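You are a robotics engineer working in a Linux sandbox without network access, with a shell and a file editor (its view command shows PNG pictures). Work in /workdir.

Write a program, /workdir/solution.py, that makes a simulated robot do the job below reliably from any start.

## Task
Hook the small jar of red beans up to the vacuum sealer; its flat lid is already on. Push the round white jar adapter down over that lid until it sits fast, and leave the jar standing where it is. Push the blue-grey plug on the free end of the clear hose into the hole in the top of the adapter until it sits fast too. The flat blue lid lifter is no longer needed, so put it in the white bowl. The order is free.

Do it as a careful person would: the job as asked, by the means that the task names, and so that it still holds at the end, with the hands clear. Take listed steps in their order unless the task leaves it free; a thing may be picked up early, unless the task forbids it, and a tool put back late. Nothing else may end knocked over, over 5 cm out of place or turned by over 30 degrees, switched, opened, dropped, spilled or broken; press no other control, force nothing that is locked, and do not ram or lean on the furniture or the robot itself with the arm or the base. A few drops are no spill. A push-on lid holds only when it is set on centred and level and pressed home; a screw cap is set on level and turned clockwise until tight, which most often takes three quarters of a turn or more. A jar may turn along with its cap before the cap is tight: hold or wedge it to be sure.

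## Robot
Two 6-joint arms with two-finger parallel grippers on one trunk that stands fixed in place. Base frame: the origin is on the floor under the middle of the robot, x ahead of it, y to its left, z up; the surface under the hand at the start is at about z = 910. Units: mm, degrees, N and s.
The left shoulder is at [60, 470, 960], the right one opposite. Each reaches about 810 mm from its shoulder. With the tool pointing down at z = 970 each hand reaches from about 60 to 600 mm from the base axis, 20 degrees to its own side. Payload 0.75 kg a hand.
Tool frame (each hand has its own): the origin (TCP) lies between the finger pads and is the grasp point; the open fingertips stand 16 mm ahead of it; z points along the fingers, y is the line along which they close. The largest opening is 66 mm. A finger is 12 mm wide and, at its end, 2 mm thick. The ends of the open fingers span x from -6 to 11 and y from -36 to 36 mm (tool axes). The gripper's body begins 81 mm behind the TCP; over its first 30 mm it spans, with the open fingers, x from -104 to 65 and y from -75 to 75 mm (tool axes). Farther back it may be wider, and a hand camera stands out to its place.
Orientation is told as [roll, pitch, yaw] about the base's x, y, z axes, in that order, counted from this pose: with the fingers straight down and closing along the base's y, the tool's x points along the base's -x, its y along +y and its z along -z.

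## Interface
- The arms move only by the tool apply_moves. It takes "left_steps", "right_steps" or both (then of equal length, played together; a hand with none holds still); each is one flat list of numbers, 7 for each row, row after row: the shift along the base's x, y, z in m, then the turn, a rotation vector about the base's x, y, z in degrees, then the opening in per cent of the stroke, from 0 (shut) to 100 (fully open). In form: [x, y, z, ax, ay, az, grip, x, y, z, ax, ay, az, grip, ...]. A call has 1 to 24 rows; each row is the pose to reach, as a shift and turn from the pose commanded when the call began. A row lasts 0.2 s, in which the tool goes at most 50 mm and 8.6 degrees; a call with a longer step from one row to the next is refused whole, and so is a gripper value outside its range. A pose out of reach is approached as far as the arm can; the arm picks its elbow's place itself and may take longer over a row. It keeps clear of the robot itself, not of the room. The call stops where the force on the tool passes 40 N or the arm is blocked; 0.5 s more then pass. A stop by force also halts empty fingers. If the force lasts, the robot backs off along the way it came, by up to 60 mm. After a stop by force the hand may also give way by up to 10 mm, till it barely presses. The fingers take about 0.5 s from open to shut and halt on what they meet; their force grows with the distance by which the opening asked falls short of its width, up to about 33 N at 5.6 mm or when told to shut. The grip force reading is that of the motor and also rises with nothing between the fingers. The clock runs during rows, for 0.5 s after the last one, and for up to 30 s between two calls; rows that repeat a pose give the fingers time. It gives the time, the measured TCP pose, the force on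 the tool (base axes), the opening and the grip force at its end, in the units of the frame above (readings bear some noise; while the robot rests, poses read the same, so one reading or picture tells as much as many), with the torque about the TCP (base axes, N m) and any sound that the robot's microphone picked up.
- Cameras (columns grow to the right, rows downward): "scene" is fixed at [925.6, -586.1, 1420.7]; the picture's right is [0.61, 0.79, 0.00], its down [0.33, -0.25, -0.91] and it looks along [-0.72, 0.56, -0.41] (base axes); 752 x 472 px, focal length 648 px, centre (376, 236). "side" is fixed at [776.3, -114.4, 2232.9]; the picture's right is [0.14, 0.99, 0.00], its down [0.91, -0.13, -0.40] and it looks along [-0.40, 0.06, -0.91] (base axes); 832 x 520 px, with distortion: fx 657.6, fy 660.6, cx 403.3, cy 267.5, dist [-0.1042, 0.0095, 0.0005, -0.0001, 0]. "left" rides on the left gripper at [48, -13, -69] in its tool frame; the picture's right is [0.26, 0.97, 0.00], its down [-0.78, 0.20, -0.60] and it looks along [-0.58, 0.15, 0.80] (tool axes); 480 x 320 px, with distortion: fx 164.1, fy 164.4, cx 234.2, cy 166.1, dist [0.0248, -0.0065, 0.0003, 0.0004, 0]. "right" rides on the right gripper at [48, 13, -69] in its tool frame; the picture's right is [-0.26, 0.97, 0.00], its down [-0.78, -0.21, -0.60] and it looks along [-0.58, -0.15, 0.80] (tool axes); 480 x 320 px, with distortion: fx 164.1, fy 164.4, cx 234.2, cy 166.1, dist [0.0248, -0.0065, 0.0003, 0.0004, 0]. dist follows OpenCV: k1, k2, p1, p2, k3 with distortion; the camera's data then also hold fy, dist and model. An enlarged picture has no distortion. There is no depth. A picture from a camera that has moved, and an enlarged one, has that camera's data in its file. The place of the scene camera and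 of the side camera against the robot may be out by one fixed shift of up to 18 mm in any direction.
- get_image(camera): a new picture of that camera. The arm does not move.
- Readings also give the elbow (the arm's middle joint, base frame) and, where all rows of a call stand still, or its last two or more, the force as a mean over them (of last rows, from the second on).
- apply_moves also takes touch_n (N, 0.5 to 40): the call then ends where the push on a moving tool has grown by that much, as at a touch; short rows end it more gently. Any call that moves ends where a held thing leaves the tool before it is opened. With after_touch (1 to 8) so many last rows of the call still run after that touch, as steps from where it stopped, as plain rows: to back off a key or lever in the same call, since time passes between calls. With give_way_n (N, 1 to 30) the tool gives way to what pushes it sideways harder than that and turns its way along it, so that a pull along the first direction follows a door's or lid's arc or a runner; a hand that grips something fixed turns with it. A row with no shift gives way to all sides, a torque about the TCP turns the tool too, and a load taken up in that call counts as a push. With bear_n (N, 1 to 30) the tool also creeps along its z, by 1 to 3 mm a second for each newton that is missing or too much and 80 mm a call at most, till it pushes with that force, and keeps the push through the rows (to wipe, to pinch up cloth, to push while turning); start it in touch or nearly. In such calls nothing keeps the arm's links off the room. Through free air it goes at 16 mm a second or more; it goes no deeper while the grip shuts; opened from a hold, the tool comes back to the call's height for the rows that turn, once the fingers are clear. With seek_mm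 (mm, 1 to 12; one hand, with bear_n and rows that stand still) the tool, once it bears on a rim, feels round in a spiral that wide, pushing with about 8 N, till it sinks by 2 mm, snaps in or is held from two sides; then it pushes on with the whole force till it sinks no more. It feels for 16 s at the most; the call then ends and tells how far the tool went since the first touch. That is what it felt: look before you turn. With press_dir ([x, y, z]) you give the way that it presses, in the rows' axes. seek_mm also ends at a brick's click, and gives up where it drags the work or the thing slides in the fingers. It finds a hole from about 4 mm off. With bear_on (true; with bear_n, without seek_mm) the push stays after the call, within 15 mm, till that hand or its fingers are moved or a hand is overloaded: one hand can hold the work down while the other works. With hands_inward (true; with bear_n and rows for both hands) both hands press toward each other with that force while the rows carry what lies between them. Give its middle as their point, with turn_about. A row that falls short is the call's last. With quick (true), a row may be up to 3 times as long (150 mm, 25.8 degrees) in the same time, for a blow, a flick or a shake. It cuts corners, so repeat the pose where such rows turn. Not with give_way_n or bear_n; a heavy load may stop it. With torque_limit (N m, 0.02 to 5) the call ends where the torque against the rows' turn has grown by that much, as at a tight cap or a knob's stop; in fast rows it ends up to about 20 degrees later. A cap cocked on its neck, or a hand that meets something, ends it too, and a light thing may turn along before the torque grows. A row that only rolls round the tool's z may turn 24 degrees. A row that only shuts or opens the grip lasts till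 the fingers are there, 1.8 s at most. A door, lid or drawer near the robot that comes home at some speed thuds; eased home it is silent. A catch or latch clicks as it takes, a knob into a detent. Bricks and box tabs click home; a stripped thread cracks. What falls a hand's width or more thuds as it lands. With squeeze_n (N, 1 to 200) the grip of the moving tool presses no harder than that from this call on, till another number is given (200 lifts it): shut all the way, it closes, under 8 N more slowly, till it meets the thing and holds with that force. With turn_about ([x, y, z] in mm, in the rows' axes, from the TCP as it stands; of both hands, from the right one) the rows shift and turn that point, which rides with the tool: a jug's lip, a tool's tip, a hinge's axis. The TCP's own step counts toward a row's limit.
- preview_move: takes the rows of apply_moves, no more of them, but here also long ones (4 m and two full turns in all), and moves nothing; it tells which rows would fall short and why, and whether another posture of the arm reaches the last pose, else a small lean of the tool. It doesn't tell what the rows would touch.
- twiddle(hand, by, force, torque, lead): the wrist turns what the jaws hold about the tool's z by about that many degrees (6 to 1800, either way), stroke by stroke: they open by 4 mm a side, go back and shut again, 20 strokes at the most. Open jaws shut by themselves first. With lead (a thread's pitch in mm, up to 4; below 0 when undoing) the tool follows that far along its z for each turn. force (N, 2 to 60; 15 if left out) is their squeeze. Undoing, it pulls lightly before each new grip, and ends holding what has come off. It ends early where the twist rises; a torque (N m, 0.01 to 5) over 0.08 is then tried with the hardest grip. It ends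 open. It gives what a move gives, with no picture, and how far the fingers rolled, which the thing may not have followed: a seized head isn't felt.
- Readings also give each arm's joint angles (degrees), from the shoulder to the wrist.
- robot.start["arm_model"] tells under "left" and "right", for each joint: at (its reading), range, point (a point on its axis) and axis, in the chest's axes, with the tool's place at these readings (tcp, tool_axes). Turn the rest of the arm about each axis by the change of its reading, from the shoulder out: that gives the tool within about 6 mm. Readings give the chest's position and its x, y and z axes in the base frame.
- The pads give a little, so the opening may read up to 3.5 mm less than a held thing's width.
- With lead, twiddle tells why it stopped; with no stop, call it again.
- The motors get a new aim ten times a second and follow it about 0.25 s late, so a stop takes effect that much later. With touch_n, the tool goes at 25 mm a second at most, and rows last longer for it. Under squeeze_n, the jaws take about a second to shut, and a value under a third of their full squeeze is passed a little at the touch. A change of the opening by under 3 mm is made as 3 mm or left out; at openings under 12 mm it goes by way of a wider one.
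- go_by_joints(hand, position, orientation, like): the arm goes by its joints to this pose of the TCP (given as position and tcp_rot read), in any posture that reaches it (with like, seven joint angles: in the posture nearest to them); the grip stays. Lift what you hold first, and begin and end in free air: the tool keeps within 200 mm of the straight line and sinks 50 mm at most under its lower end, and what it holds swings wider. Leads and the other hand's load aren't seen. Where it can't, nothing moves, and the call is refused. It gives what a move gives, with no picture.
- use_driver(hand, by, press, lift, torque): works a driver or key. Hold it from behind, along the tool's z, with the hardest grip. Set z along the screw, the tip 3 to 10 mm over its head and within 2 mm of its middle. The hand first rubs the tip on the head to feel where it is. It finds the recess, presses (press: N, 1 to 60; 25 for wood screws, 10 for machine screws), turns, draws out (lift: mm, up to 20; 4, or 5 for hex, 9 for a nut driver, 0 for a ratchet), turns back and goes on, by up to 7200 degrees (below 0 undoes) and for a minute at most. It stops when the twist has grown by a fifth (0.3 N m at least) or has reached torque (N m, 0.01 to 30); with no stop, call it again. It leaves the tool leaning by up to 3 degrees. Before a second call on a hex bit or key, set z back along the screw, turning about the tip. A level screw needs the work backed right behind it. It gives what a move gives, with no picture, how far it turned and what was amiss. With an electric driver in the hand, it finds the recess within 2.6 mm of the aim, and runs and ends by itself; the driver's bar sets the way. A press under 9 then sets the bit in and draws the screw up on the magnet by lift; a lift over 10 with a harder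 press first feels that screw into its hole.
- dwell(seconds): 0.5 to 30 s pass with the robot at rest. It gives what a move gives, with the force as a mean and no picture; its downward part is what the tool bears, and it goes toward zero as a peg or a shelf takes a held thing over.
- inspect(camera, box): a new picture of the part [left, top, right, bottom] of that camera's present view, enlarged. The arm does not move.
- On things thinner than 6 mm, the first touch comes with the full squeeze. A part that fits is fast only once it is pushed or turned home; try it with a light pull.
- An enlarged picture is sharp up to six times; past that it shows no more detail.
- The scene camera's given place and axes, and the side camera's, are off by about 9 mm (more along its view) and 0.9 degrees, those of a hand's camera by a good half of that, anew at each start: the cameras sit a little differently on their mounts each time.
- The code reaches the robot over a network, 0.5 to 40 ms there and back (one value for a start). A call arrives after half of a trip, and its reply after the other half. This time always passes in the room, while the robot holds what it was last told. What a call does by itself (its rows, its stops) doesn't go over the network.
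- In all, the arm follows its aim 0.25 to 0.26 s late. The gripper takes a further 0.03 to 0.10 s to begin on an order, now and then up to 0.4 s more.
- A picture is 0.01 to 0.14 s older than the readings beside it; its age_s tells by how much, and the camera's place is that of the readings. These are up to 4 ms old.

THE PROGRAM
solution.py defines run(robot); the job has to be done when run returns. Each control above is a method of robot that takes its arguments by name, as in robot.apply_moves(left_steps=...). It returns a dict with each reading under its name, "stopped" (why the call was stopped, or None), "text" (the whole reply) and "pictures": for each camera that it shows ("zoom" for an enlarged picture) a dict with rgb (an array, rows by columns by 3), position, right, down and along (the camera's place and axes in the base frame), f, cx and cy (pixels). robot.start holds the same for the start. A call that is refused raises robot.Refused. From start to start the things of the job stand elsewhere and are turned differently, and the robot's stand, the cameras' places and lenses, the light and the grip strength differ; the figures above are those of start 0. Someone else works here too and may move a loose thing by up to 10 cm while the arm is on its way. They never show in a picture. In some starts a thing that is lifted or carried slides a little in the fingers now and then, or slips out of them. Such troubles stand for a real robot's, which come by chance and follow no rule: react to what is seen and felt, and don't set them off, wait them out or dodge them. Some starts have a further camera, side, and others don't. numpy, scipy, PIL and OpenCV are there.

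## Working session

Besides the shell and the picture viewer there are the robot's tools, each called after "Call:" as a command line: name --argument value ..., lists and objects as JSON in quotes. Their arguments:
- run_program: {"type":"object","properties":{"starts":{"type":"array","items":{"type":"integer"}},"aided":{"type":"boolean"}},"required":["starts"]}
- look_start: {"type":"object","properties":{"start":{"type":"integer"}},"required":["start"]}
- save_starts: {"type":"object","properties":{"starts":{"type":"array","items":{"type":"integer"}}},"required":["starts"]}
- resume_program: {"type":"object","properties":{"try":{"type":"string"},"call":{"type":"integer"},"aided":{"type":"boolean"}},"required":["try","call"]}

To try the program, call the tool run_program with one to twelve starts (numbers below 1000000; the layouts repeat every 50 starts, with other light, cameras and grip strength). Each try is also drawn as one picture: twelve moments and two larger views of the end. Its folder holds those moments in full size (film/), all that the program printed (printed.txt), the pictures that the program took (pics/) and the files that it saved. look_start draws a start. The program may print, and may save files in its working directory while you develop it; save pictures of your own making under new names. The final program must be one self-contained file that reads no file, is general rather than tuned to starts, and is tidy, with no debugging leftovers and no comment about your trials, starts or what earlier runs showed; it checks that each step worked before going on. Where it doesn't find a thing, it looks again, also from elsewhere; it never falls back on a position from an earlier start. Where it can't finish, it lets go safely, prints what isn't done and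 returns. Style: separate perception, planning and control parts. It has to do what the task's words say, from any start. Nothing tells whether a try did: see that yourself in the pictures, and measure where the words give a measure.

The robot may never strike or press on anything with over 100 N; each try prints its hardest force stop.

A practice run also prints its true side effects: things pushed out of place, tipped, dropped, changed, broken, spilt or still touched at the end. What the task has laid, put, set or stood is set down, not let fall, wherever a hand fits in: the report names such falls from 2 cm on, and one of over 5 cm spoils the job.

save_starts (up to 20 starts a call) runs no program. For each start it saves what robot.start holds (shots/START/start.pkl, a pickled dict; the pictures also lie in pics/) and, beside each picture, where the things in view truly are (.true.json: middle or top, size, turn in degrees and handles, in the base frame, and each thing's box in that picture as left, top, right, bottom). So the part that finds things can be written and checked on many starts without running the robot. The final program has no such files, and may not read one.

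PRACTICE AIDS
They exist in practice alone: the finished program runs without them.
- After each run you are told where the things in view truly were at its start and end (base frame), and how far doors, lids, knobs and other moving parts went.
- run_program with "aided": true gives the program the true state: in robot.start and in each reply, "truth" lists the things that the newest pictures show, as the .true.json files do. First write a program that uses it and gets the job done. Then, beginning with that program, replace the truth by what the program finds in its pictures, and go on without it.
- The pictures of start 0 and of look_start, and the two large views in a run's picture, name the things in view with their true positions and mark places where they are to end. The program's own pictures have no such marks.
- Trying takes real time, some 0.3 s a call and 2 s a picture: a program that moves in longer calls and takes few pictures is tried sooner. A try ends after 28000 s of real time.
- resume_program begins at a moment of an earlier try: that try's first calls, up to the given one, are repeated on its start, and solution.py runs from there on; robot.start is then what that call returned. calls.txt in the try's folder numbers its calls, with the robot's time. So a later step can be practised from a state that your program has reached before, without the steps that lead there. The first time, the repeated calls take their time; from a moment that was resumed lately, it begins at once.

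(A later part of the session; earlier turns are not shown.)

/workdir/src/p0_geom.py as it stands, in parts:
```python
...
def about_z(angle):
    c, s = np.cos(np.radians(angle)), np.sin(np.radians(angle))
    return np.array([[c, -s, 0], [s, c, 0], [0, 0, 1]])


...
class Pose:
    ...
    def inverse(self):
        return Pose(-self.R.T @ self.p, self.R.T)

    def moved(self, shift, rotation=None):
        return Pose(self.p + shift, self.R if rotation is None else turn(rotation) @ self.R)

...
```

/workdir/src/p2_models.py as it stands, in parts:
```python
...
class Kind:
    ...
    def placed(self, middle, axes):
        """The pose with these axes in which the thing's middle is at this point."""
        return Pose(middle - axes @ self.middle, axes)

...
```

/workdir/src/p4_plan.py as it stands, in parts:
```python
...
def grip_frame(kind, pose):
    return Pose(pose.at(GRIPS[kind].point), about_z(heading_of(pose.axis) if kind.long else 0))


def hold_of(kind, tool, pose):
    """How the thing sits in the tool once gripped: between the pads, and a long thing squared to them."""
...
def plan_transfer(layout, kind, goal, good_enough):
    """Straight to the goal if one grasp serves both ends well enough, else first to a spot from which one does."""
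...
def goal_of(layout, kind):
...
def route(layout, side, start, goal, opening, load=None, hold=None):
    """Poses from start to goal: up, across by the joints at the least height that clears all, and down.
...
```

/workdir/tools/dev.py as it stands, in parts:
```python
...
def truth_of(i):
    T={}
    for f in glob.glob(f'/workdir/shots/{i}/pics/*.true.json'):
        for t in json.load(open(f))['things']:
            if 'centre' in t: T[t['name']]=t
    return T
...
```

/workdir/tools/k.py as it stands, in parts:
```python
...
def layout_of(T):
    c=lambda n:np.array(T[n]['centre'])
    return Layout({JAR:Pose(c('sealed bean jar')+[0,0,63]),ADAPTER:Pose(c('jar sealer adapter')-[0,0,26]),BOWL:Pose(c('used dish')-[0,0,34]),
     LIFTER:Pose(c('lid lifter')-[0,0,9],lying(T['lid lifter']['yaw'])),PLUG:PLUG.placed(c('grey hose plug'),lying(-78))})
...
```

Call:
resume_program --try "027_start126" --call 105 --aided true

```text
start 126: the program ran to its end; ended at 222 s after 3 calls; force stops 0; side effects: none; picture: runs/030_start126/film.png
truly, at the start (base frame, mm): sealed bean jar middle [400.0, 4.0, 971.0], turned -106.0 degrees; jar sealer adapter middle [484.0, -134.0, 936.0], turned 178.0 degrees; lid lifter middle [308.0, -4.0, 919.0], turned -88.0 degrees; used dish top [307.0, -356.0, 918.0], turned -24.0 degrees; sealed bean jar lid middle [400.0, 4.0, 1032.0], turned -176.0 degrees; used dish middle [307.0, -356.0, 944.0], turned -24.0 degrees; grey hose plug middle [442.0, 239.0, 916.0], turned -78.0 degrees; clear hose middle [609.0, 190.0, 956.0]
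truly, at the end (base frame, mm): sealed bean jar middle [400.0, 4.0, 971.0], turned -106.0 degrees; jar sealer adapter middle [484.0, -134.0, 936.0], turned 178.0 degrees; lid lifter middle [310.0, -93.0, 919.0], turned -88.0 degrees; used dish top [307.0, -356.0, 918.0], turned -24.0 degrees; sealed bean jar lid middle [400.0, 4.0, 1032.0], turned -176.0 degrees; grey hose plug middle [442.0, 239.0, 916.0], turned -78.0 degrees; used dish middle [307.0, -356.0, 944.0], turned -24.0 degrees; clear hose middle [609.0, 190.0, 956.0]; spare jar lid middle [545.0, -485.0, 912.0], turned -50.0 degrees; empty pint jar middle [590.0, -700.0, 971.0], turned -80.0 degrees; sealer lid middle [720.0, 44.0, 963.0], turned to -0.0 degrees (shut 0.0, open 100.0); orange hose plug middle [730.0, 184.0, 989.0], turned -90.0 degrees; bent used jar lid middle [525.0, -778.0, 914.0], turned 110.0 degrees
truly, parts that move: sealer lock lever turns from 0 (shut) to 75 (open) degrees: 0 at the start, 0 to 0 on the way, 0 at the end; sealer lid turns from 0 (shut) to 100 (open) degrees: -0 at the start, -0 to -0 on the way, -0 at the end
time_s: 221.7
left_position: [304.5, 103.2, 991.9]
left_tcp_rot: [0.3, -40.2, -95.1]
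left_ft_force: [9.9, -12.3, -3.0]
left_wrist_torque: [-0.2, -0.21, 0.29]
left_opening: 45.9
left_finger_force: 0.0
left_joint angles: [43.1, 2.2, 0.0, 109.9, 42.1, 48.8, -75.1]
left_elbow: [111.9, 421.1, 1257.0]
right_position: [321.4, -473.7, 1170.5]
right_tcp_rot: [-1.8, 5.6, -0.5]
right_ft_force: [-2.5, 0.0, -0.7]
right_wrist_torque: [0.01, -0.08, -0.01]
right_opening: 65.9
right_finger_force: 0.1
right_joint angles: [0.4, -11.3, 0.0, 81.2, -1.8, 115.8, 0.1]
right_elbow: [60.0, -470.0, 1266.0]
left joints allow a turn about the tool's z of: [100.0, -250.0]
chest position: [0.0, -0.0, 959.8]
chest axes: [[1.0, 0.0, 0.0], [0.0, 1.0, 0.0], [0.0, 0.0, 1.0]]
hardest press of base, trunk or arm so far: 31 N
stops so far: 1
```

View /workdir/runs/029_start126/film.png

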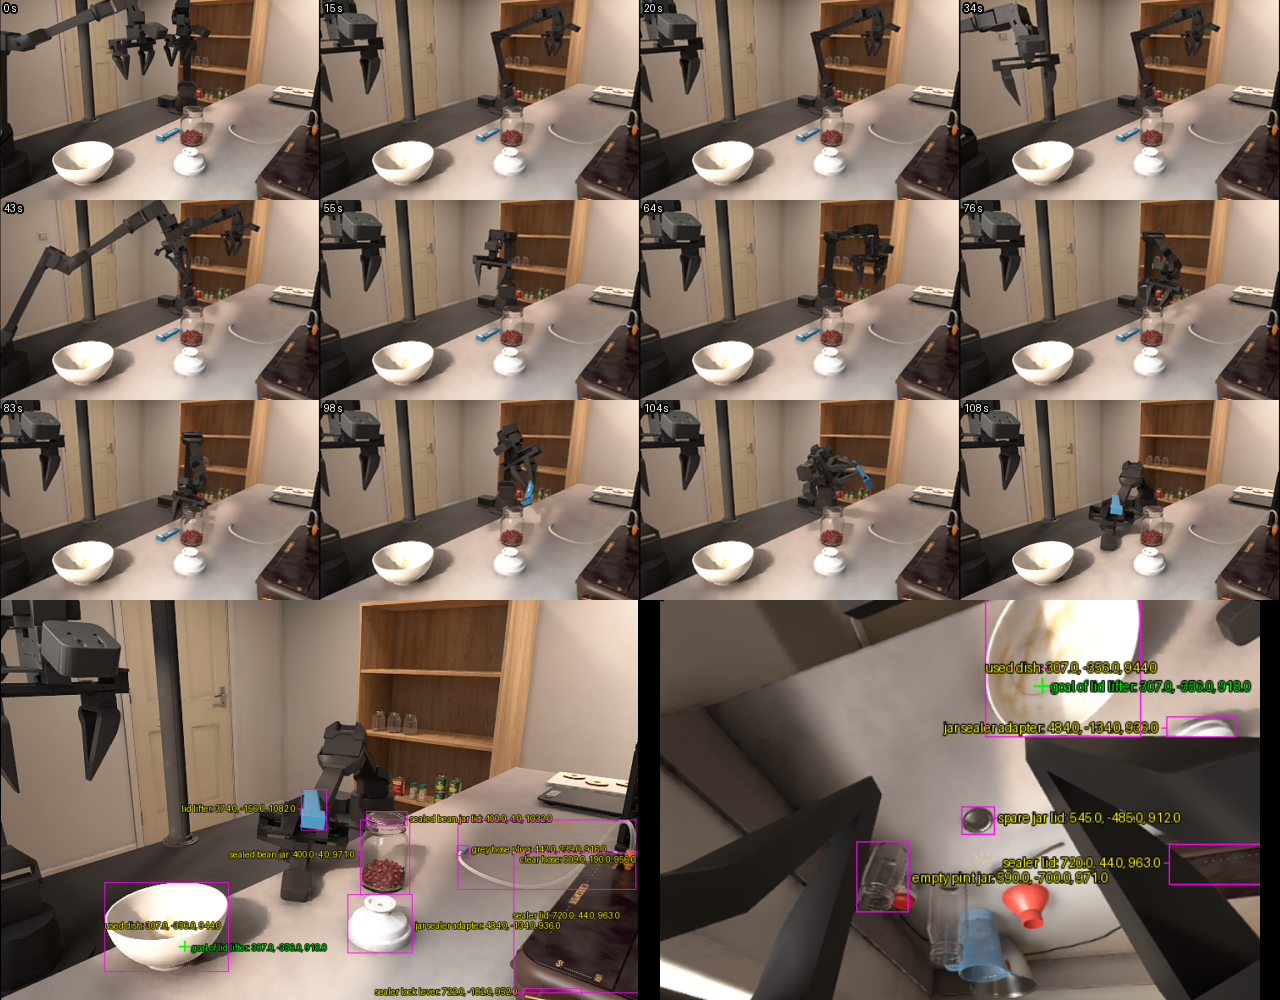

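```bash
cd /workdir && cat > solution.py <<'EOF'
def run(robot):
    print("\n".join(l for l in robot.start["text"].splitlines() if any(k in l for k in ("position", "tcp_rot", "joint angles", "stop", "force"))))
EOF
sed -n 140,260p runs/027_start126/calls.txt | awk '{printf "%s:%s:%s  ", $1,$2,substr($4,1,1)} END{print ""}'; cat tools/k.py | head -60
```

```text
140:303.5:i  141:306.6:a  142:307.6:a  143:307.6:i  144:310.8:a  145:311.8:a  146:312.7:a  147:312.8:i  148:314.2:a  149:314.2:i  150:315.6:a  151:316.9:a  152:318.7:a  153:320.0:a  154:321.4:a  155:322.6:a  156:326.3:a  157:327.3:a  158:327.3:i  159:329.3:a  160:329.4:i  161:329.7:i  162:331.1:a  163:332.5:a  164:333.8:a  165:336.2:a  166:339.4:a  167:341.6:a  168:341.6:i  169:342.3:i  170:347.3:a  171:348.2:a  172:348.2:i  173:350.5:a  174:350.6:i  175:352.0:a  176:352.1:i  177:353.7:a  178:354.6:a  179:356.0:a  180:357.3:a  181:362.7:a  182:364.7:a  183:364.7:i  184:366.8:a  185:368.1:a  186:369.3:a  187:374.7:a  188:377.1:a  189:377.1:i  190:378.6:a  191:379.5:a  192:380.5:a  193:381.9:a  194:383.2:a  195:385.4:a  196:390.7:a  197:391.5:a  198:391.5:i  199:392.6:i  200:393.2:i  201:393.3:i  202:393.8:i  203:393.9:i  204:400.8:a  205:400.9:i  206:405.5:a  207:405.6:i  208:411.9:a  209:412.8:a  210:416.4:a  211:416.4:i  212:417.9:i  213:423.7:a  214:429.1:a  215:429.1:i  216:431.6:a  217:432.5:a  218:433.5:a  219:433.5:i  220:435.0:a  221:435.0:i  222:436.8:a  223:437.8:a  224:439.1:a  225:440.5:a  226:444.9:a  227:444.9:i  228:446.4:a  229:448.0:a  230:449.3:a  231:451.7:a  232:453.8:a  233:453.9:i  234:459.4:a  235:464.8:a  236:467.9:a  237:468.9:a  238:469.8:a  239:470.8:a  240:470.8:i  241:473.0:a  242:473.9:a  243:474.0:i  244:475.4:a  245:475.4:i  246:477.2:a  247:478.1:a  248:479.5:a  249:480.8:a  250:484.0:a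  251:484.0:i  252:489.8:a  253:489.8:i  254:491.9:i  255:494.7:a  256:494.7:i  257:495.2:i  258:497.6:a  259:498.5:a  260:499.4:a  
exec(open('/workdir/tools/dev.py').read())
def layout_of(T):
    c=lambda n:np.array(T[n]['centre'])
    return Layout({JAR:Pose(c('sealed bean jar')+[0,0,63]),ADAPTER:Pose(c('jar sealer adapter')-[0,0,26]),BOWL:Pose(c('used dish')-[0,0,34]),
     LIFTER:Pose(c('lid lifter')-[0,0,9],lying(T['lid lifter']['yaw'])),PLUG:PLUG.placed(c('grey hose plug'),lying(-78))})
def desc(t): return '%4d/%3d'%(heading_of(t.R@[-1,0,0] if abs(t.axis[2])>.7 else t.axis),angle_between(t.axis,-UP))
if __name__=='__main__':
  for i in range(int(sys.argv[1]),int(sys.argv[2])):
    T=truth_of(i); T.setdefault('grey hose plug',{'centre':[442,339,916]}); L=layout_of(T); out='%2d'%i; t0=time.time()
    def step(k):
        global out,L
        out+=' |'
        for n in range(3):
            t=plan_transfer(L,k,goal_of(L,k),4+2*n)
            if t is None: out+=' NONE'; break
            g=grip_frame(k,L[k])*t.grasp; h=hold_of(k,g,levelled(k,L[k])); e=t.end*h.inverse()
            out+=' %s%s>%s c%.1f g%.0f'%(t.side[0],desc(g),desc(e),t.cost,L.clearance(t.side,g,GRIPS[k].opening,[k]))
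            if k.long: out+='' if abs(t.grasp.R[1,1])>.999 else '*'
            if route(L,t.side,home(t.side),backed(g,110),GRIPS[k].opening) is None: out+=' NOROUTE1'
            if route(L,t.side,g.moved(30*UP),e.moved((35 if not t.final or k is PLUG else 75)*UP),0,k,h) is None: out+=' NOROUTE2'
            if not t.final: out+=' RELAY%s'%(np.round(t.end.at(k.middle)-L[k].at(k.middle))[:2].astype(int))
            elif k in SEATS: out+=' w%d'%len(watch_posts(L,t.end.p+16*UP,np.array([900,-500,1400])))
            L[k]=t.end
            if route(L,t.side,backed(e,60).moved(20*UP),home(t.side),66) is None: out+=' NOROUTE3'
            if t.final: break
        if k is ADAPTER: L=L.capped(L[k])
        if k is LIFTER: L.pop(k)
    for k in ((ADAPTER,LIFTER) if adapter_goes_first(L) else (LIFTER,ADAPTER)): step(k)
    step(PLUG)
    print(out,'%.0fs'%(time.time()-t0))
```

Call:
resume_program --try "027_start126" --call 50 --aided true

```text
start 126: the program ran to its end; ended at 93 s after 0 calls; force stops 0; side effects: lid lifter is still touched; picture: runs/031_start126/film.png
truly, at the start (base frame, mm): sealed bean jar middle [400.0, 4.0, 971.0], turned -106.0 degrees; jar sealer adapter middle [484.0, -134.0, 936.0], turned 178.0 degrees; lid lifter middle [308.0, -4.0, 919.0], turned -88.0 degrees; used dish top [307.0, -356.0, 918.0], turned -24.0 degrees; sealed bean jar lid middle [400.0, 4.0, 1032.0], turned -176.0 degrees; used dish middle [307.0, -356.0, 944.0], turned -24.0 degrees; grey hose plug middle [442.0, 239.0, 916.0], turned -78.0 degrees; clear hose middle [609.0, 190.0, 956.0]
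truly, at the end (base frame, mm): sealed bean jar middle [400.0, 4.0, 971.0], turned -106.0 degrees; jar sealer adapter middle [484.0, -134.0, 936.0], turned 178.0 degrees; lid lifter middle [309.0, -4.0, 947.0], turned -90.0 degrees; used dish top [307.0, -356.0, 918.0], turned -24.0 degrees; sealed bean jar lid middle [400.0, 4.0, 1032.0], turned -176.0 degrees; grey hose plug middle [442.0, 239.0, 916.0], turned -78.0 degrees; used dish middle [307.0, -356.0, 944.0], turned -24.0 degrees; clear hose middle [609.0, 190.0, 956.0]; spare jar lid middle [545.0, -485.0, 912.0], turned -50.0 degrees; sealer lid middle [720.0, 44.0, 963.0], turned to -0.0 degrees (shut 0.0, open 100.0); empty pint jar middle [590.0, -700.0, 971.0], turned -80.0 degrees
truly, parts that move: dehydrator timer dial turns from 0 (shut) to 270 (open) degrees: 0 at the start, 0 to 0 on the way, 0 at the end; sealer lock lever turns from 0 (shut) to 75 (open) degrees: 0 at the start, 0 to 0 on the way, 0 at the end; sealer lid turns from 0 (shut) to 100 (open) degrees: -0 at the start, -0 to -0 on the way, -0 at the end; stop button slides from 0 (shut) to 2 (open) mm: -0 at the start, -0 to -0 on the way, -0 at the end; seal button slides from 0 (shut) to 2 (open) mm: -0 at the start, -0 to -0 on the way, -0 at the end; vacuum button slides from 0 (shut) to 2 (open) mm: -0 at the start, -0 to -0 on the way, -0 at the end; right middle cupboard door turns from 0 (shut) to 108 (open) degrees: 0 at the start, 0 to 0 on the way, 0 at the end
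left_position: [305.0, 28.8, 946.8]
left_tcp_rot: [-0.3, -39.1, -95.2]
left_ft_force: [-0.9, -1.6, -10.8]
left_finger_force: 33.0
left_joint angles: [50.8, 15.6, 0.0, 100.3, 41.4, 42.2, -70.5]
right_position: [314.7, -471.1, 1178.9]
right_tcp_rot: [-1.4, 5.2, -0.1]
right_ft_force: [2.8, 0.1, 1.3]
right_finger_force: 0.1
right_joint angles: [0.8, -12.2, 0.0, 80.3, -1.5, 117.2, 0.2]
chest position: [0.0, -0.0, 959.8]
```

Call:
resume_program --try "027_start126" --call 184 --aided true

```text
start 126: the program ran to its end; ended at 367 s after 0 calls; force stops 1, the hardest at 40 N; side effects: adapter is still touched; picture: runs/032_start126/film.png
truly, at the start (base frame, mm): sealed bean jar middle [400.0, 4.0, 971.0], turned -106.0 degrees; jar sealer adapter middle [484.0, -134.0, 936.0], turned 178.0 degrees; lid lifter middle [308.0, -4.0, 919.0], turned -88.0 degrees; used dish top [307.0, -356.0, 918.0], turned -24.0 degrees; sealed bean jar lid middle [400.0, 4.0, 1032.0], turned -176.0 degrees; used dish middle [307.0, -356.0, 944.0], turned -24.0 degrees; grey hose plug middle [442.0, 239.0, 916.0], turned -78.0 degrees; clear hose middle [609.0, 190.0, 956.0]
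truly, at the end (base frame, mm): sealed bean jar middle [400.0, 1.0, 971.0], turned -103.0 degrees; jar sealer adapter middle [362.0, 74.0, 1065.0], turned 146.0 degrees; lid lifter middle [307.0, -356.0, 956.0], turned -89.0 degrees; used dish top [308.0, -356.0, 918.0], turned -23.0 degrees; sealed bean jar lid middle [400.0, 1.0, 1032.0], turned -171.0 degrees; grey hose plug middle [442.0, 239.0, 916.0], turned -78.0 degrees; clear hose middle [609.0, 190.0, 956.0]; sealer lid middle [720.0, 44.0, 963.0], turned to -0.0 degrees (shut 0.0, open 100.0); orange hose plug middle [730.0, 184.0, 989.0], turned -90.0 degrees; vacuum sealer middle [757.0, 42.0, 944.0], turned -90.0 degrees
truly, parts that move: sealer lid turns from 0 (shut) to 100 (open) degrees: -0 at the start, -0 to -0 on the way, -0 at the end; sealer lock lever turns from 0 (shut) to 75 (open) degrees: 0 at the start, 0 to 0 on the way, 0 at the end
left_position: [317.8, 474.6, 1181.1]
left_tcp_rot: [-0.1, -1.1, 0.1]
left_ft_force: [1.7, -0.8, 2.7]
left_finger_force: 0.0
left_joint angles: [-1.1, -15.5, 0.0, 82.8, 0.1, 111.6, -1.0]
right_position: [372.0, 74.3, 1097.2]
right_tcp_rot: [-15.1, -48.4, 48.7]
right_ft_force: [-7.1, -17.7, -8.9]
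right_finger_force: 31.3
right_joint angles: [69.3, 30.9, 0.0, 51.7, -35.1, 60.2, 34.9]
chest position: [0.0, -0.0, 959.8]
stops so far: 2, the hardest at 40 N
stopped in row 6 (right hand): the force on the tool passed its limit at 40 N (the readings are from after the stop); the commanded pose is now the measured one
```

```bash
cd /workdir; cat tools/dev.py; cat > /tmp/flip.py <<'EOF'
__name__='x'
exec(open('/workdir/tools/k.py').read())
L=layout_of(truth_of(26))
t=plan_transfer(L,LIFTER,goal_of(L,LIFTER),4)
g=grip_frame(LIFTER,L[LIFTER])*t.grasp
print(t.side,t.final,t.cost,g.p,t.end.p)
for roll in (0,180):
    pose=LIFTER.placed(L[LIFTER].at(LIFTER.middle),L[LIFTER].R@about_z(roll))
    h=hold_of(LIFTER,g,pose); e=t.end.moved(35*UP)*h.inverse()
    print(roll,e.p,Rotation.from_matrix(e.R@FINGERS_DOWN.T).as_euler('xyz',degrees=True), route(L,t.side,g.moved(30*UP),e,0,LIFTER,h) is not None)
EOF
python /tmp/flip.py
```

```text
import glob,pickle,sys,os,json,time
for f in sorted(glob.glob('/workdir/src/p*.py')): exec(compile(open(f).read(),f,'exec'))
def dbg(*a): pass
keep_fit=dbg_pose=dbg_look=dbg
np.set_printoptions(precision=2,suppress=True,linewidth=200)
_L={}
def log(run):
    if run not in _L: _L[run]=pickle.load(open(sorted(glob.glob(f'/workdir/runs/{run}*/log.pkl'),key=len)[0],'rb'))
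    return _L[run]
def entry(run,n): return [e for e in log(run) if e['n']==n][0]
def draw(view,items,sc=1.0,text='',crop=None,gain=1):
    im=cv2.resize(view.rgb[...,::-1],None,fx=sc,fy=sc,interpolation=cv2.INTER_CUBIC if sc>=1 else cv2.INTER_AREA)
    if gain!=1: im=(255*(im/255.)**(1/gain)).astype('u1')
    for model,pose,*col in items:
        o=Outline(view,model,pose,spacing=6/sc)
        for p,s in zip(o.pixels,view.shows(o.pixels)):
            q=(p+.5)*sc-.5
            if abs(q).max()<5000: cv2.circle(im,(int(q[0]*16),int(q[1]*16)),12,(col[0] if col else (0,0,255)) if s else (0,200,0),-1,cv2.LINE_AA,4)
    if crop is not None: im=im[int(crop[1]*sc):int(crop[3]*sc),int(crop[0]*sc):int(crop[2]*sc)].copy()
    cv2.putText(im,text,(3,13),0,0.42,(0,0,0),3); cv2.putText(im,text,(3,13),0,0.42,(0,255,255),1)
    return im
def sheet(ims,cols,name='m'):
    h=max(i.shape[0] for i in ims);w=max(i.shape[1] for i in ims)
    M=np.zeros(((len(ims)+cols-1)//cols*h,cols*w,3),np.uint8)
    for k,i in enumerate(ims): M[k//cols*h:k//cols*h+i.shape[0],k%cols*w:k%cols*w+i.shape[1]]=i
    cv2.imwrite(f'/workdir/view/{name}.png',M)
def tool_of_st(st,h): return Pose(st[h+'_position'],Rotation.from_euler('xyz',st[h+'_tcp_rot'],degrees=True).as_matrix()@np.diag([-1.,1,-1]))
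def start_of(i): return pickle.load(open(f'/workdir/shots/{i}/start.pkl','rb'))
def undist(p):
    p=dict(p)
    if 'dist' in p:
        K=np.array([[p['f'],0,p['cx']],[0,p['fy'],p['cy']],[0,0,1]]); K2=K.copy(); K2[1,1]=p['f']
        p['rgb']=cv2.undistort(p['rgb'],K,p['dist'],None,K2)
    return View.of(p)
def truth_of(i):
    T={}
    for f in glob.glob(f'/workdir/shots/{i}/pics/*.true.json'):
        for t in json.load(open(f))['things']:
            if 'centre' in t: T[t['name']]=t
    return T
def sub(path, old, new, count=1):
    s=open(path).read(); assert old in s, (path, old[:70]); open(path,'w').write(s.replace(old,new,count))
left False 3.2701192221614446 [307.37  32.07 929.01] [ 332. -140.  910.]
0 [ 306.05 -114.94  964.01] [  0. -40. -44.] True
180 [ 306.05 -114.94  943.19] [-180.   40.  -44.] True
```

View /workdir/runs/032_start126/film.png

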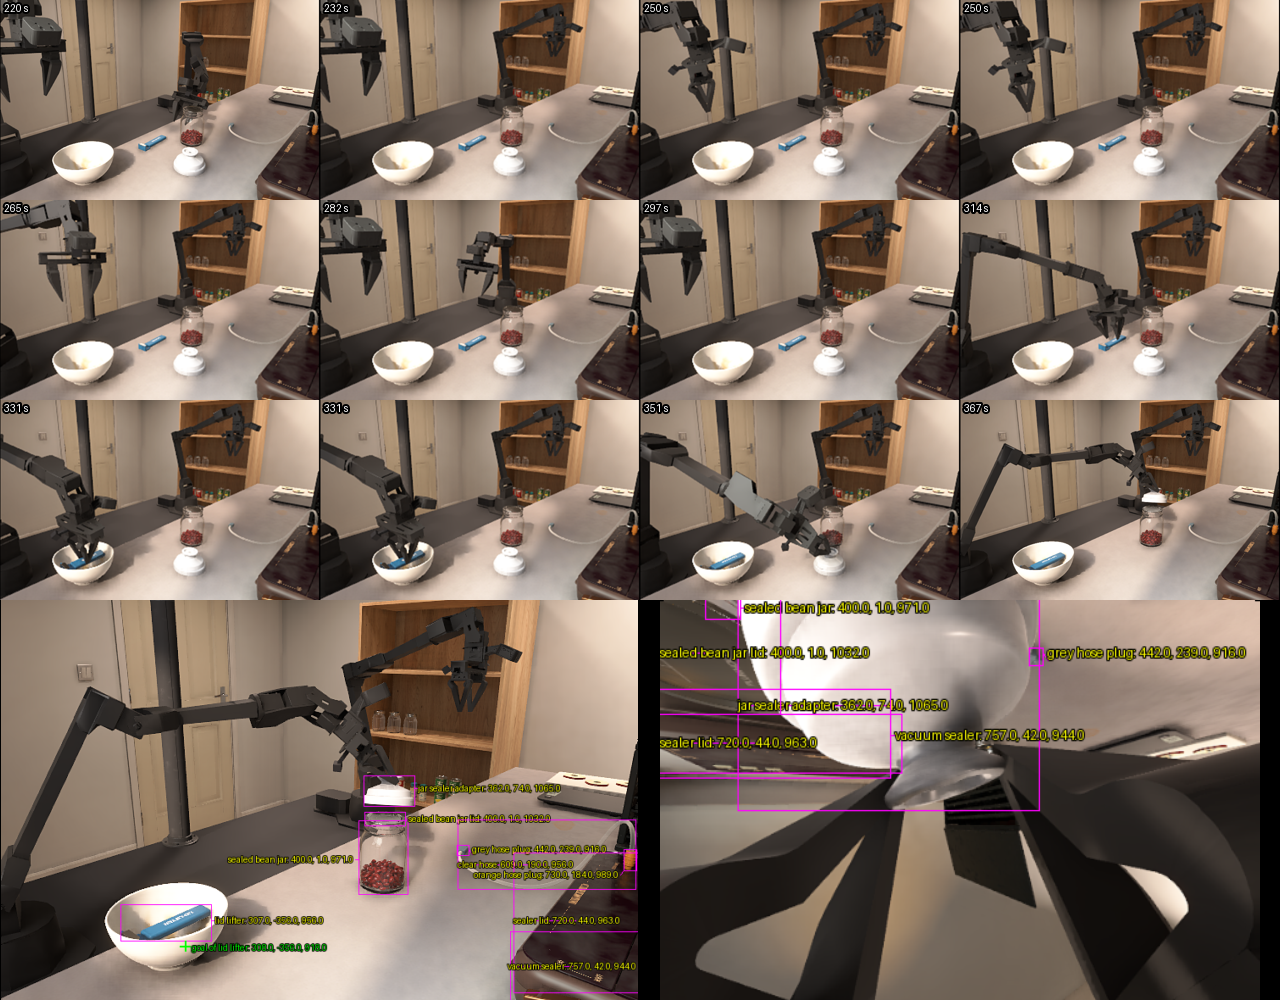

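Call:
resume_program --try "027_start126" --call 183 --aided true

```text
start 126: the program ran to its end; ended at 365 s after 0 calls; force stops 0; side effects: adapter is still touched; picture: runs/033_start126/film.png
truly, at the start (base frame, mm): sealed bean jar middle [400.0, 4.0, 971.0], turned -106.0 degrees; jar sealer adapter middle [484.0, -134.0, 936.0], turned 178.0 degrees; lid lifter middle [308.0, -4.0, 919.0], turned -88.0 degrees; used dish top [307.0, -356.0, 918.0], turned -24.0 degrees; sealed bean jar lid middle [400.0, 4.0, 1032.0], turned -176.0 degrees; used dish middle [307.0, -356.0, 944.0], turned -24.0 degrees; grey hose plug middle [442.0, 239.0, 916.0], turned -78.0 degrees; clear hose middle [609.0, 190.0, 956.0]
truly, at the end (base frame, mm): sealed bean jar middle [400.0, 4.0, 971.0], turned -106.0 degrees; jar sealer adapter middle [379.0, 64.0, 1099.0], turned 150.0 degrees; lid lifter middle [307.0, -356.0, 956.0], turned -89.0 degrees; used dish top [308.0, -356.0, 918.0], turned -23.0 degrees; sealed bean jar lid middle [400.0, 4.0, 1032.0], turned -176.0 degrees; grey hose plug middle [442.0, 239.0, 916.0], turned -78.0 degrees; clear hose middle [609.0, 190.0, 956.0]; sealer lid middle [720.0, 44.0, 963.0], turned to -0.0 degrees (shut 0.0, open 100.0); kitchen scale tare button middle [464.0, 725.0, 929.0], slid to -0.0 (shut 0.0, open 2.0); orange hose plug middle [730.0, 184.0, 989.0], turned -90.0 degrees; vacuum sealer middle [757.0, 42.0, 944.0], turned -90.0 degrees
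truly, parts that move: sealer lid turns from 0 (shut) to 100 (open) degrees: -0 at the start, -0 to -0 on the way, -0 at the end; sealer lock lever turns from 0 (shut) to 75 (open) degrees: 0 at the start, 0 to 0 on the way, 0 at the end; kitchen scale tare button slides from 0 (shut) to 2 (open) mm: -0 at the start, -0 to -0 on the way, -0 at the end
```

```bash
cd /workdir && ls runs/027_start126/pics | grep png | tr '\n' ' '
```

```text
000_left.png 000_right.png 000_scene.png 000_side.png 001_zoom.png 002_zoom.png 011_zoom.png 012_zoom.png 014_zoom.png 015_zoom.png 016_zoom.png 017_zoom.png 018_zoom.png 019_zoom.png 020_zoom.png 022_zoom.png 023_zoom.png 024_zoom.png 028_zoom.png 030_zoom.png 033_zoom.png 039_zoom.png 040_zoom.png 043_zoom.png 044_zoom.png 049_zoom.png 051_zoom.png 054_zoom.png 056_zoom.png 078_zoom.png 087_zoom.png 088_zoom.png 089_zoom.png 090_zoom.png 091_zoom.png 092_zoom.png 093_zoom.png 094_zoom.png 095_zoom.png 096_zoom.png 098_zoom.png 099_zoom.png 100_zoom.png 103_zoom.png 105_zoom.png 108_zoom.png 110_zoom.png 111_zoom.png 116_zoom.png 117_zoom.png 120_zoom.png 121_zoom.png 126_zoom.png 128_zoom.png 130_zoom.png 135_zoom.png 136_zoom.png 137_zoom.png 138_zoom.png 139_zoom.png 140_zoom.png 141_zoom.png 142_zoom.png 143_zoom.png 144_zoom.png 145_zoom.png 148_zoom.png 150_zoom.png 153_zoom.png 155_zoom.png 156_zoom.png 162_zoom.png 163_zoom.png 165_zoom.png 166_zoom.png 171_zoom.png 175_zoom.png 179_zoom.png 181_zoom.png 191_zoom.png 193_zoom.png 194_zoom.png 201_zoom.png 202_zoom.png 206_zoom.png 208_zoom.png 210_zoom.png 217_zoom.png 224_zoom.png 234_zoom.png 235_zoom.png 236_zoom.png 237_zoom.png 238_zoom.png 239_zoom.png 241_zoom.png 243_zoom.png 248_zoom.png 249_zoom.png 252_zoom.png 256_zoom.png 259_zoom.png 265_zoom.png 271_zoom.png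 279_zoom.png 282_zoom.png 284_zoom.png 291_zoom.png 293_zoom.png 294_zoom.png 296_zoom.png 297_zoom.png 301_zoom.png 302_zoom.png 306_zoom.png 307_zoom.png 316_zoom.png 317_zoom.png 324_zoom.png 326_zoom.png 347_zoom.png 351_zoom.png 355_zoom.png 365_zoom.png 367_zoom.png 368_zoom.png 369_zoom.png 372_zoom.png 373_zoom.png 374_zoom.png 378_zoom.png 379_zoom.png 380_zoom.png 384_zoom.png 385_zoom.png 386_zoom.png 390_zoom.png 391_zoom.png 392_zoom.png 402_zoom.png 
```

```bash
cd /workdir && cat > solution.py <<'EOF'
def run(robot):
    print("\n".join(l for l in robot.start["text"].splitlines() if not l.startswith(("left_", "chest"))))
EOF
```

```text
(no output)
```

Call:
resume_program --try "027_start126" --call 182 --aided false

```text
start 126: the program ran to its end; ended at 365 s after 0 calls; force stops 0; side effects: adapter is still touched; picture: runs/034_start126/film.png
truly, at the start (base frame, mm): sealed bean jar middle [400.0, 4.0, 971.0], turned -106.0 degrees; jar sealer adapter middle [484.0, -134.0, 936.0], turned 178.0 degrees; lid lifter middle [308.0, -4.0, 919.0], turned -88.0 degrees; used dish top [307.0, -356.0, 918.0], turned -24.0 degrees; sealed bean jar lid middle [400.0, 4.0, 1032.0], turned -176.0 degrees; used dish middle [307.0, -356.0, 944.0], turned -24.0 degrees; grey hose plug middle [442.0, 239.0, 916.0], turned -78.0 degrees; clear hose middle [609.0, 190.0, 956.0]
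truly, at the end (base frame, mm): sealed bean jar middle [400.0, 4.0, 971.0], turned -106.0 degrees; jar sealer adapter middle [379.0, 64.0, 1099.0], turned 150.0 degrees; lid lifter middle [307.0, -356.0, 956.0], turned -89.0 degrees; used dish top [308.0, -356.0, 918.0], turned -23.0 degrees; sealed bean jar lid middle [400.0, 4.0, 1032.0], turned -176.0 degrees; grey hose plug middle [442.0, 239.0, 916.0], turned -78.0 degrees; clear hose middle [609.0, 190.0, 956.0]; sealer lid middle [720.0, 44.0, 963.0], turned to -0.0 degrees (shut 0.0, open 100.0); orange hose plug middle [730.0, 184.0, 989.0], turned -90.0 degrees; vacuum sealer middle [757.0, 42.0, 944.0], turned -90.0 degrees
truly, parts that move: sealer lid turns from 0 (shut) to 100 (open) degrees: -0 at the start, -0 to -0 on the way, -0 at the end; sealer lock lever turns from 0 (shut) to 75 (open) degrees: 0 at the start, 0 to 0 on the way, 0 at the end
time_s: 364.7
right_position: [389.3, 63.2, 1120.5]
right_tcp_rot: [-13.7, -38.1, 50.8]
right_ft_force: [-0.5, -2.3, 0.4]
right_wrist_torque: [0.05, 0.03, 0.1]
right_opening: 40.3
right_finger_force: 33.3
right_joint angles: [65.2, 45.3, 0.0, 15.9, -22.4, 84.9, 14.3]
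right_elbow: [167.0, -238.0, 1129.0]
right hand out of reach, approached as far as the arm can: row 7 (row 7: the arm is stretched; short by 8.0 mm and 2.0 degrees)
right joints allow a turn about the tool's z of: [160.0, -190.0]
hardest press of base, trunk or arm so far: 31 N
stops so far: 1
```

Call:
resume_program --try "027_start126" --call 181 --aided false

```text
start 126: the program ran to its end; ended at 363 s after 0 calls; force stops 0; side effects: adapter is still touched; picture: runs/035_start126/film.png
truly, at the start (base frame, mm): sealed bean jar middle [400.0, 4.0, 971.0], turned -106.0 degrees; jar sealer adapter middle [484.0, -134.0, 936.0], turned 178.0 degrees; lid lifter middle [308.0, -4.0, 919.0], turned -88.0 degrees; used dish top [307.0, -356.0, 918.0], turned -24.0 degrees; sealed bean jar lid middle [400.0, 4.0, 1032.0], turned -176.0 degrees; used dish middle [307.0, -356.0, 944.0], turned -24.0 degrees; grey hose plug middle [442.0, 239.0, 916.0], turned -78.0 degrees; clear hose middle [609.0, 190.0, 956.0]
truly, at the end (base frame, mm): sealed bean jar middle [400.0, 4.0, 971.0], turned -106.0 degrees; jar sealer adapter middle [412.0, 14.0, 1094.0], turned 160.0 degrees; lid lifter middle [307.0, -356.0, 956.0], turned -89.0 degrees; used dish top [308.0, -356.0, 918.0], turned -23.0 degrees; sealed bean jar lid middle [400.0, 4.0, 1032.0], turned -176.0 degrees; grey hose plug middle [442.0, 239.0, 916.0], turned -78.0 degrees; clear hose middle [609.0, 190.0, 956.0]; sealer lid middle [720.0, 44.0, 963.0], turned to -0.0 degrees (shut 0.0, open 100.0); orange hose plug middle [730.0, 184.0, 989.0], turned -90.0 degrees; vacuum sealer middle [757.0, 42.0, 944.0], turned -90.0 degrees; sealer lock lever middle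 [722.0, -182.0, 952.0], turned to 0.0 degrees (shut 0.0, open 75.0); vacuum button middle [805.0, -59.0, 978.0], slid to -0.0 (shut 0.0, open 2.0); seal button middle [805.0, -93.0, 978.0], slid to -0.0 (shut 0.0, open 2.0); used dish middle [308.0, -356.0, 944.0], turned -23.0 degrees; stop button middle [805.0, -126.0, 978.0], slid to -0.0 (shut 0.0, open 2.0)
truly, parts that move: sealer lid turns from 0 (shut) to 100 (open) degrees: -0 at the start, -0 to -0 on the way, -0 at the end; sealer lock lever turns from 0 (shut) to 75 (open) degrees: 0 at the start, 0 to 0 on the way, 0 at the end; vacuum button slides from 0 (shut) to 2 (open) mm: -0 at the start, -0 to -0 on the way, -0 at the end; seal button slides from 0 (shut) to 2 (open) mm: -0 at the start, -0 to -0 on the way, -0 at the end; stop button slides from 0 (shut) to 2 (open) mm: -0 at the start, -0 to -0 on the way, -0 at the end
time_s: 362.7
right_position: [422.4, 15.5, 1114.6]
right_tcp_rot: [-7.1, -31.9, 57.2]
right_ft_force: [-16.4, -24.5, -15.1]
right_wrist_torque: [0.31, -0.18, 0.1]
right_opening: 40.3
right_finger_force: 33.3
right_joint angles: [55.2, 35.4, 0.0, 32.6, -6.1, 80.1, -0.7]
right_elbow: [187.0, -288.0, 1170.0]
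right joints allow a turn about the tool's z of: [170.0, -170.0]
hardest press of base, trunk or arm so far: 31 N
stops so far: 1
```

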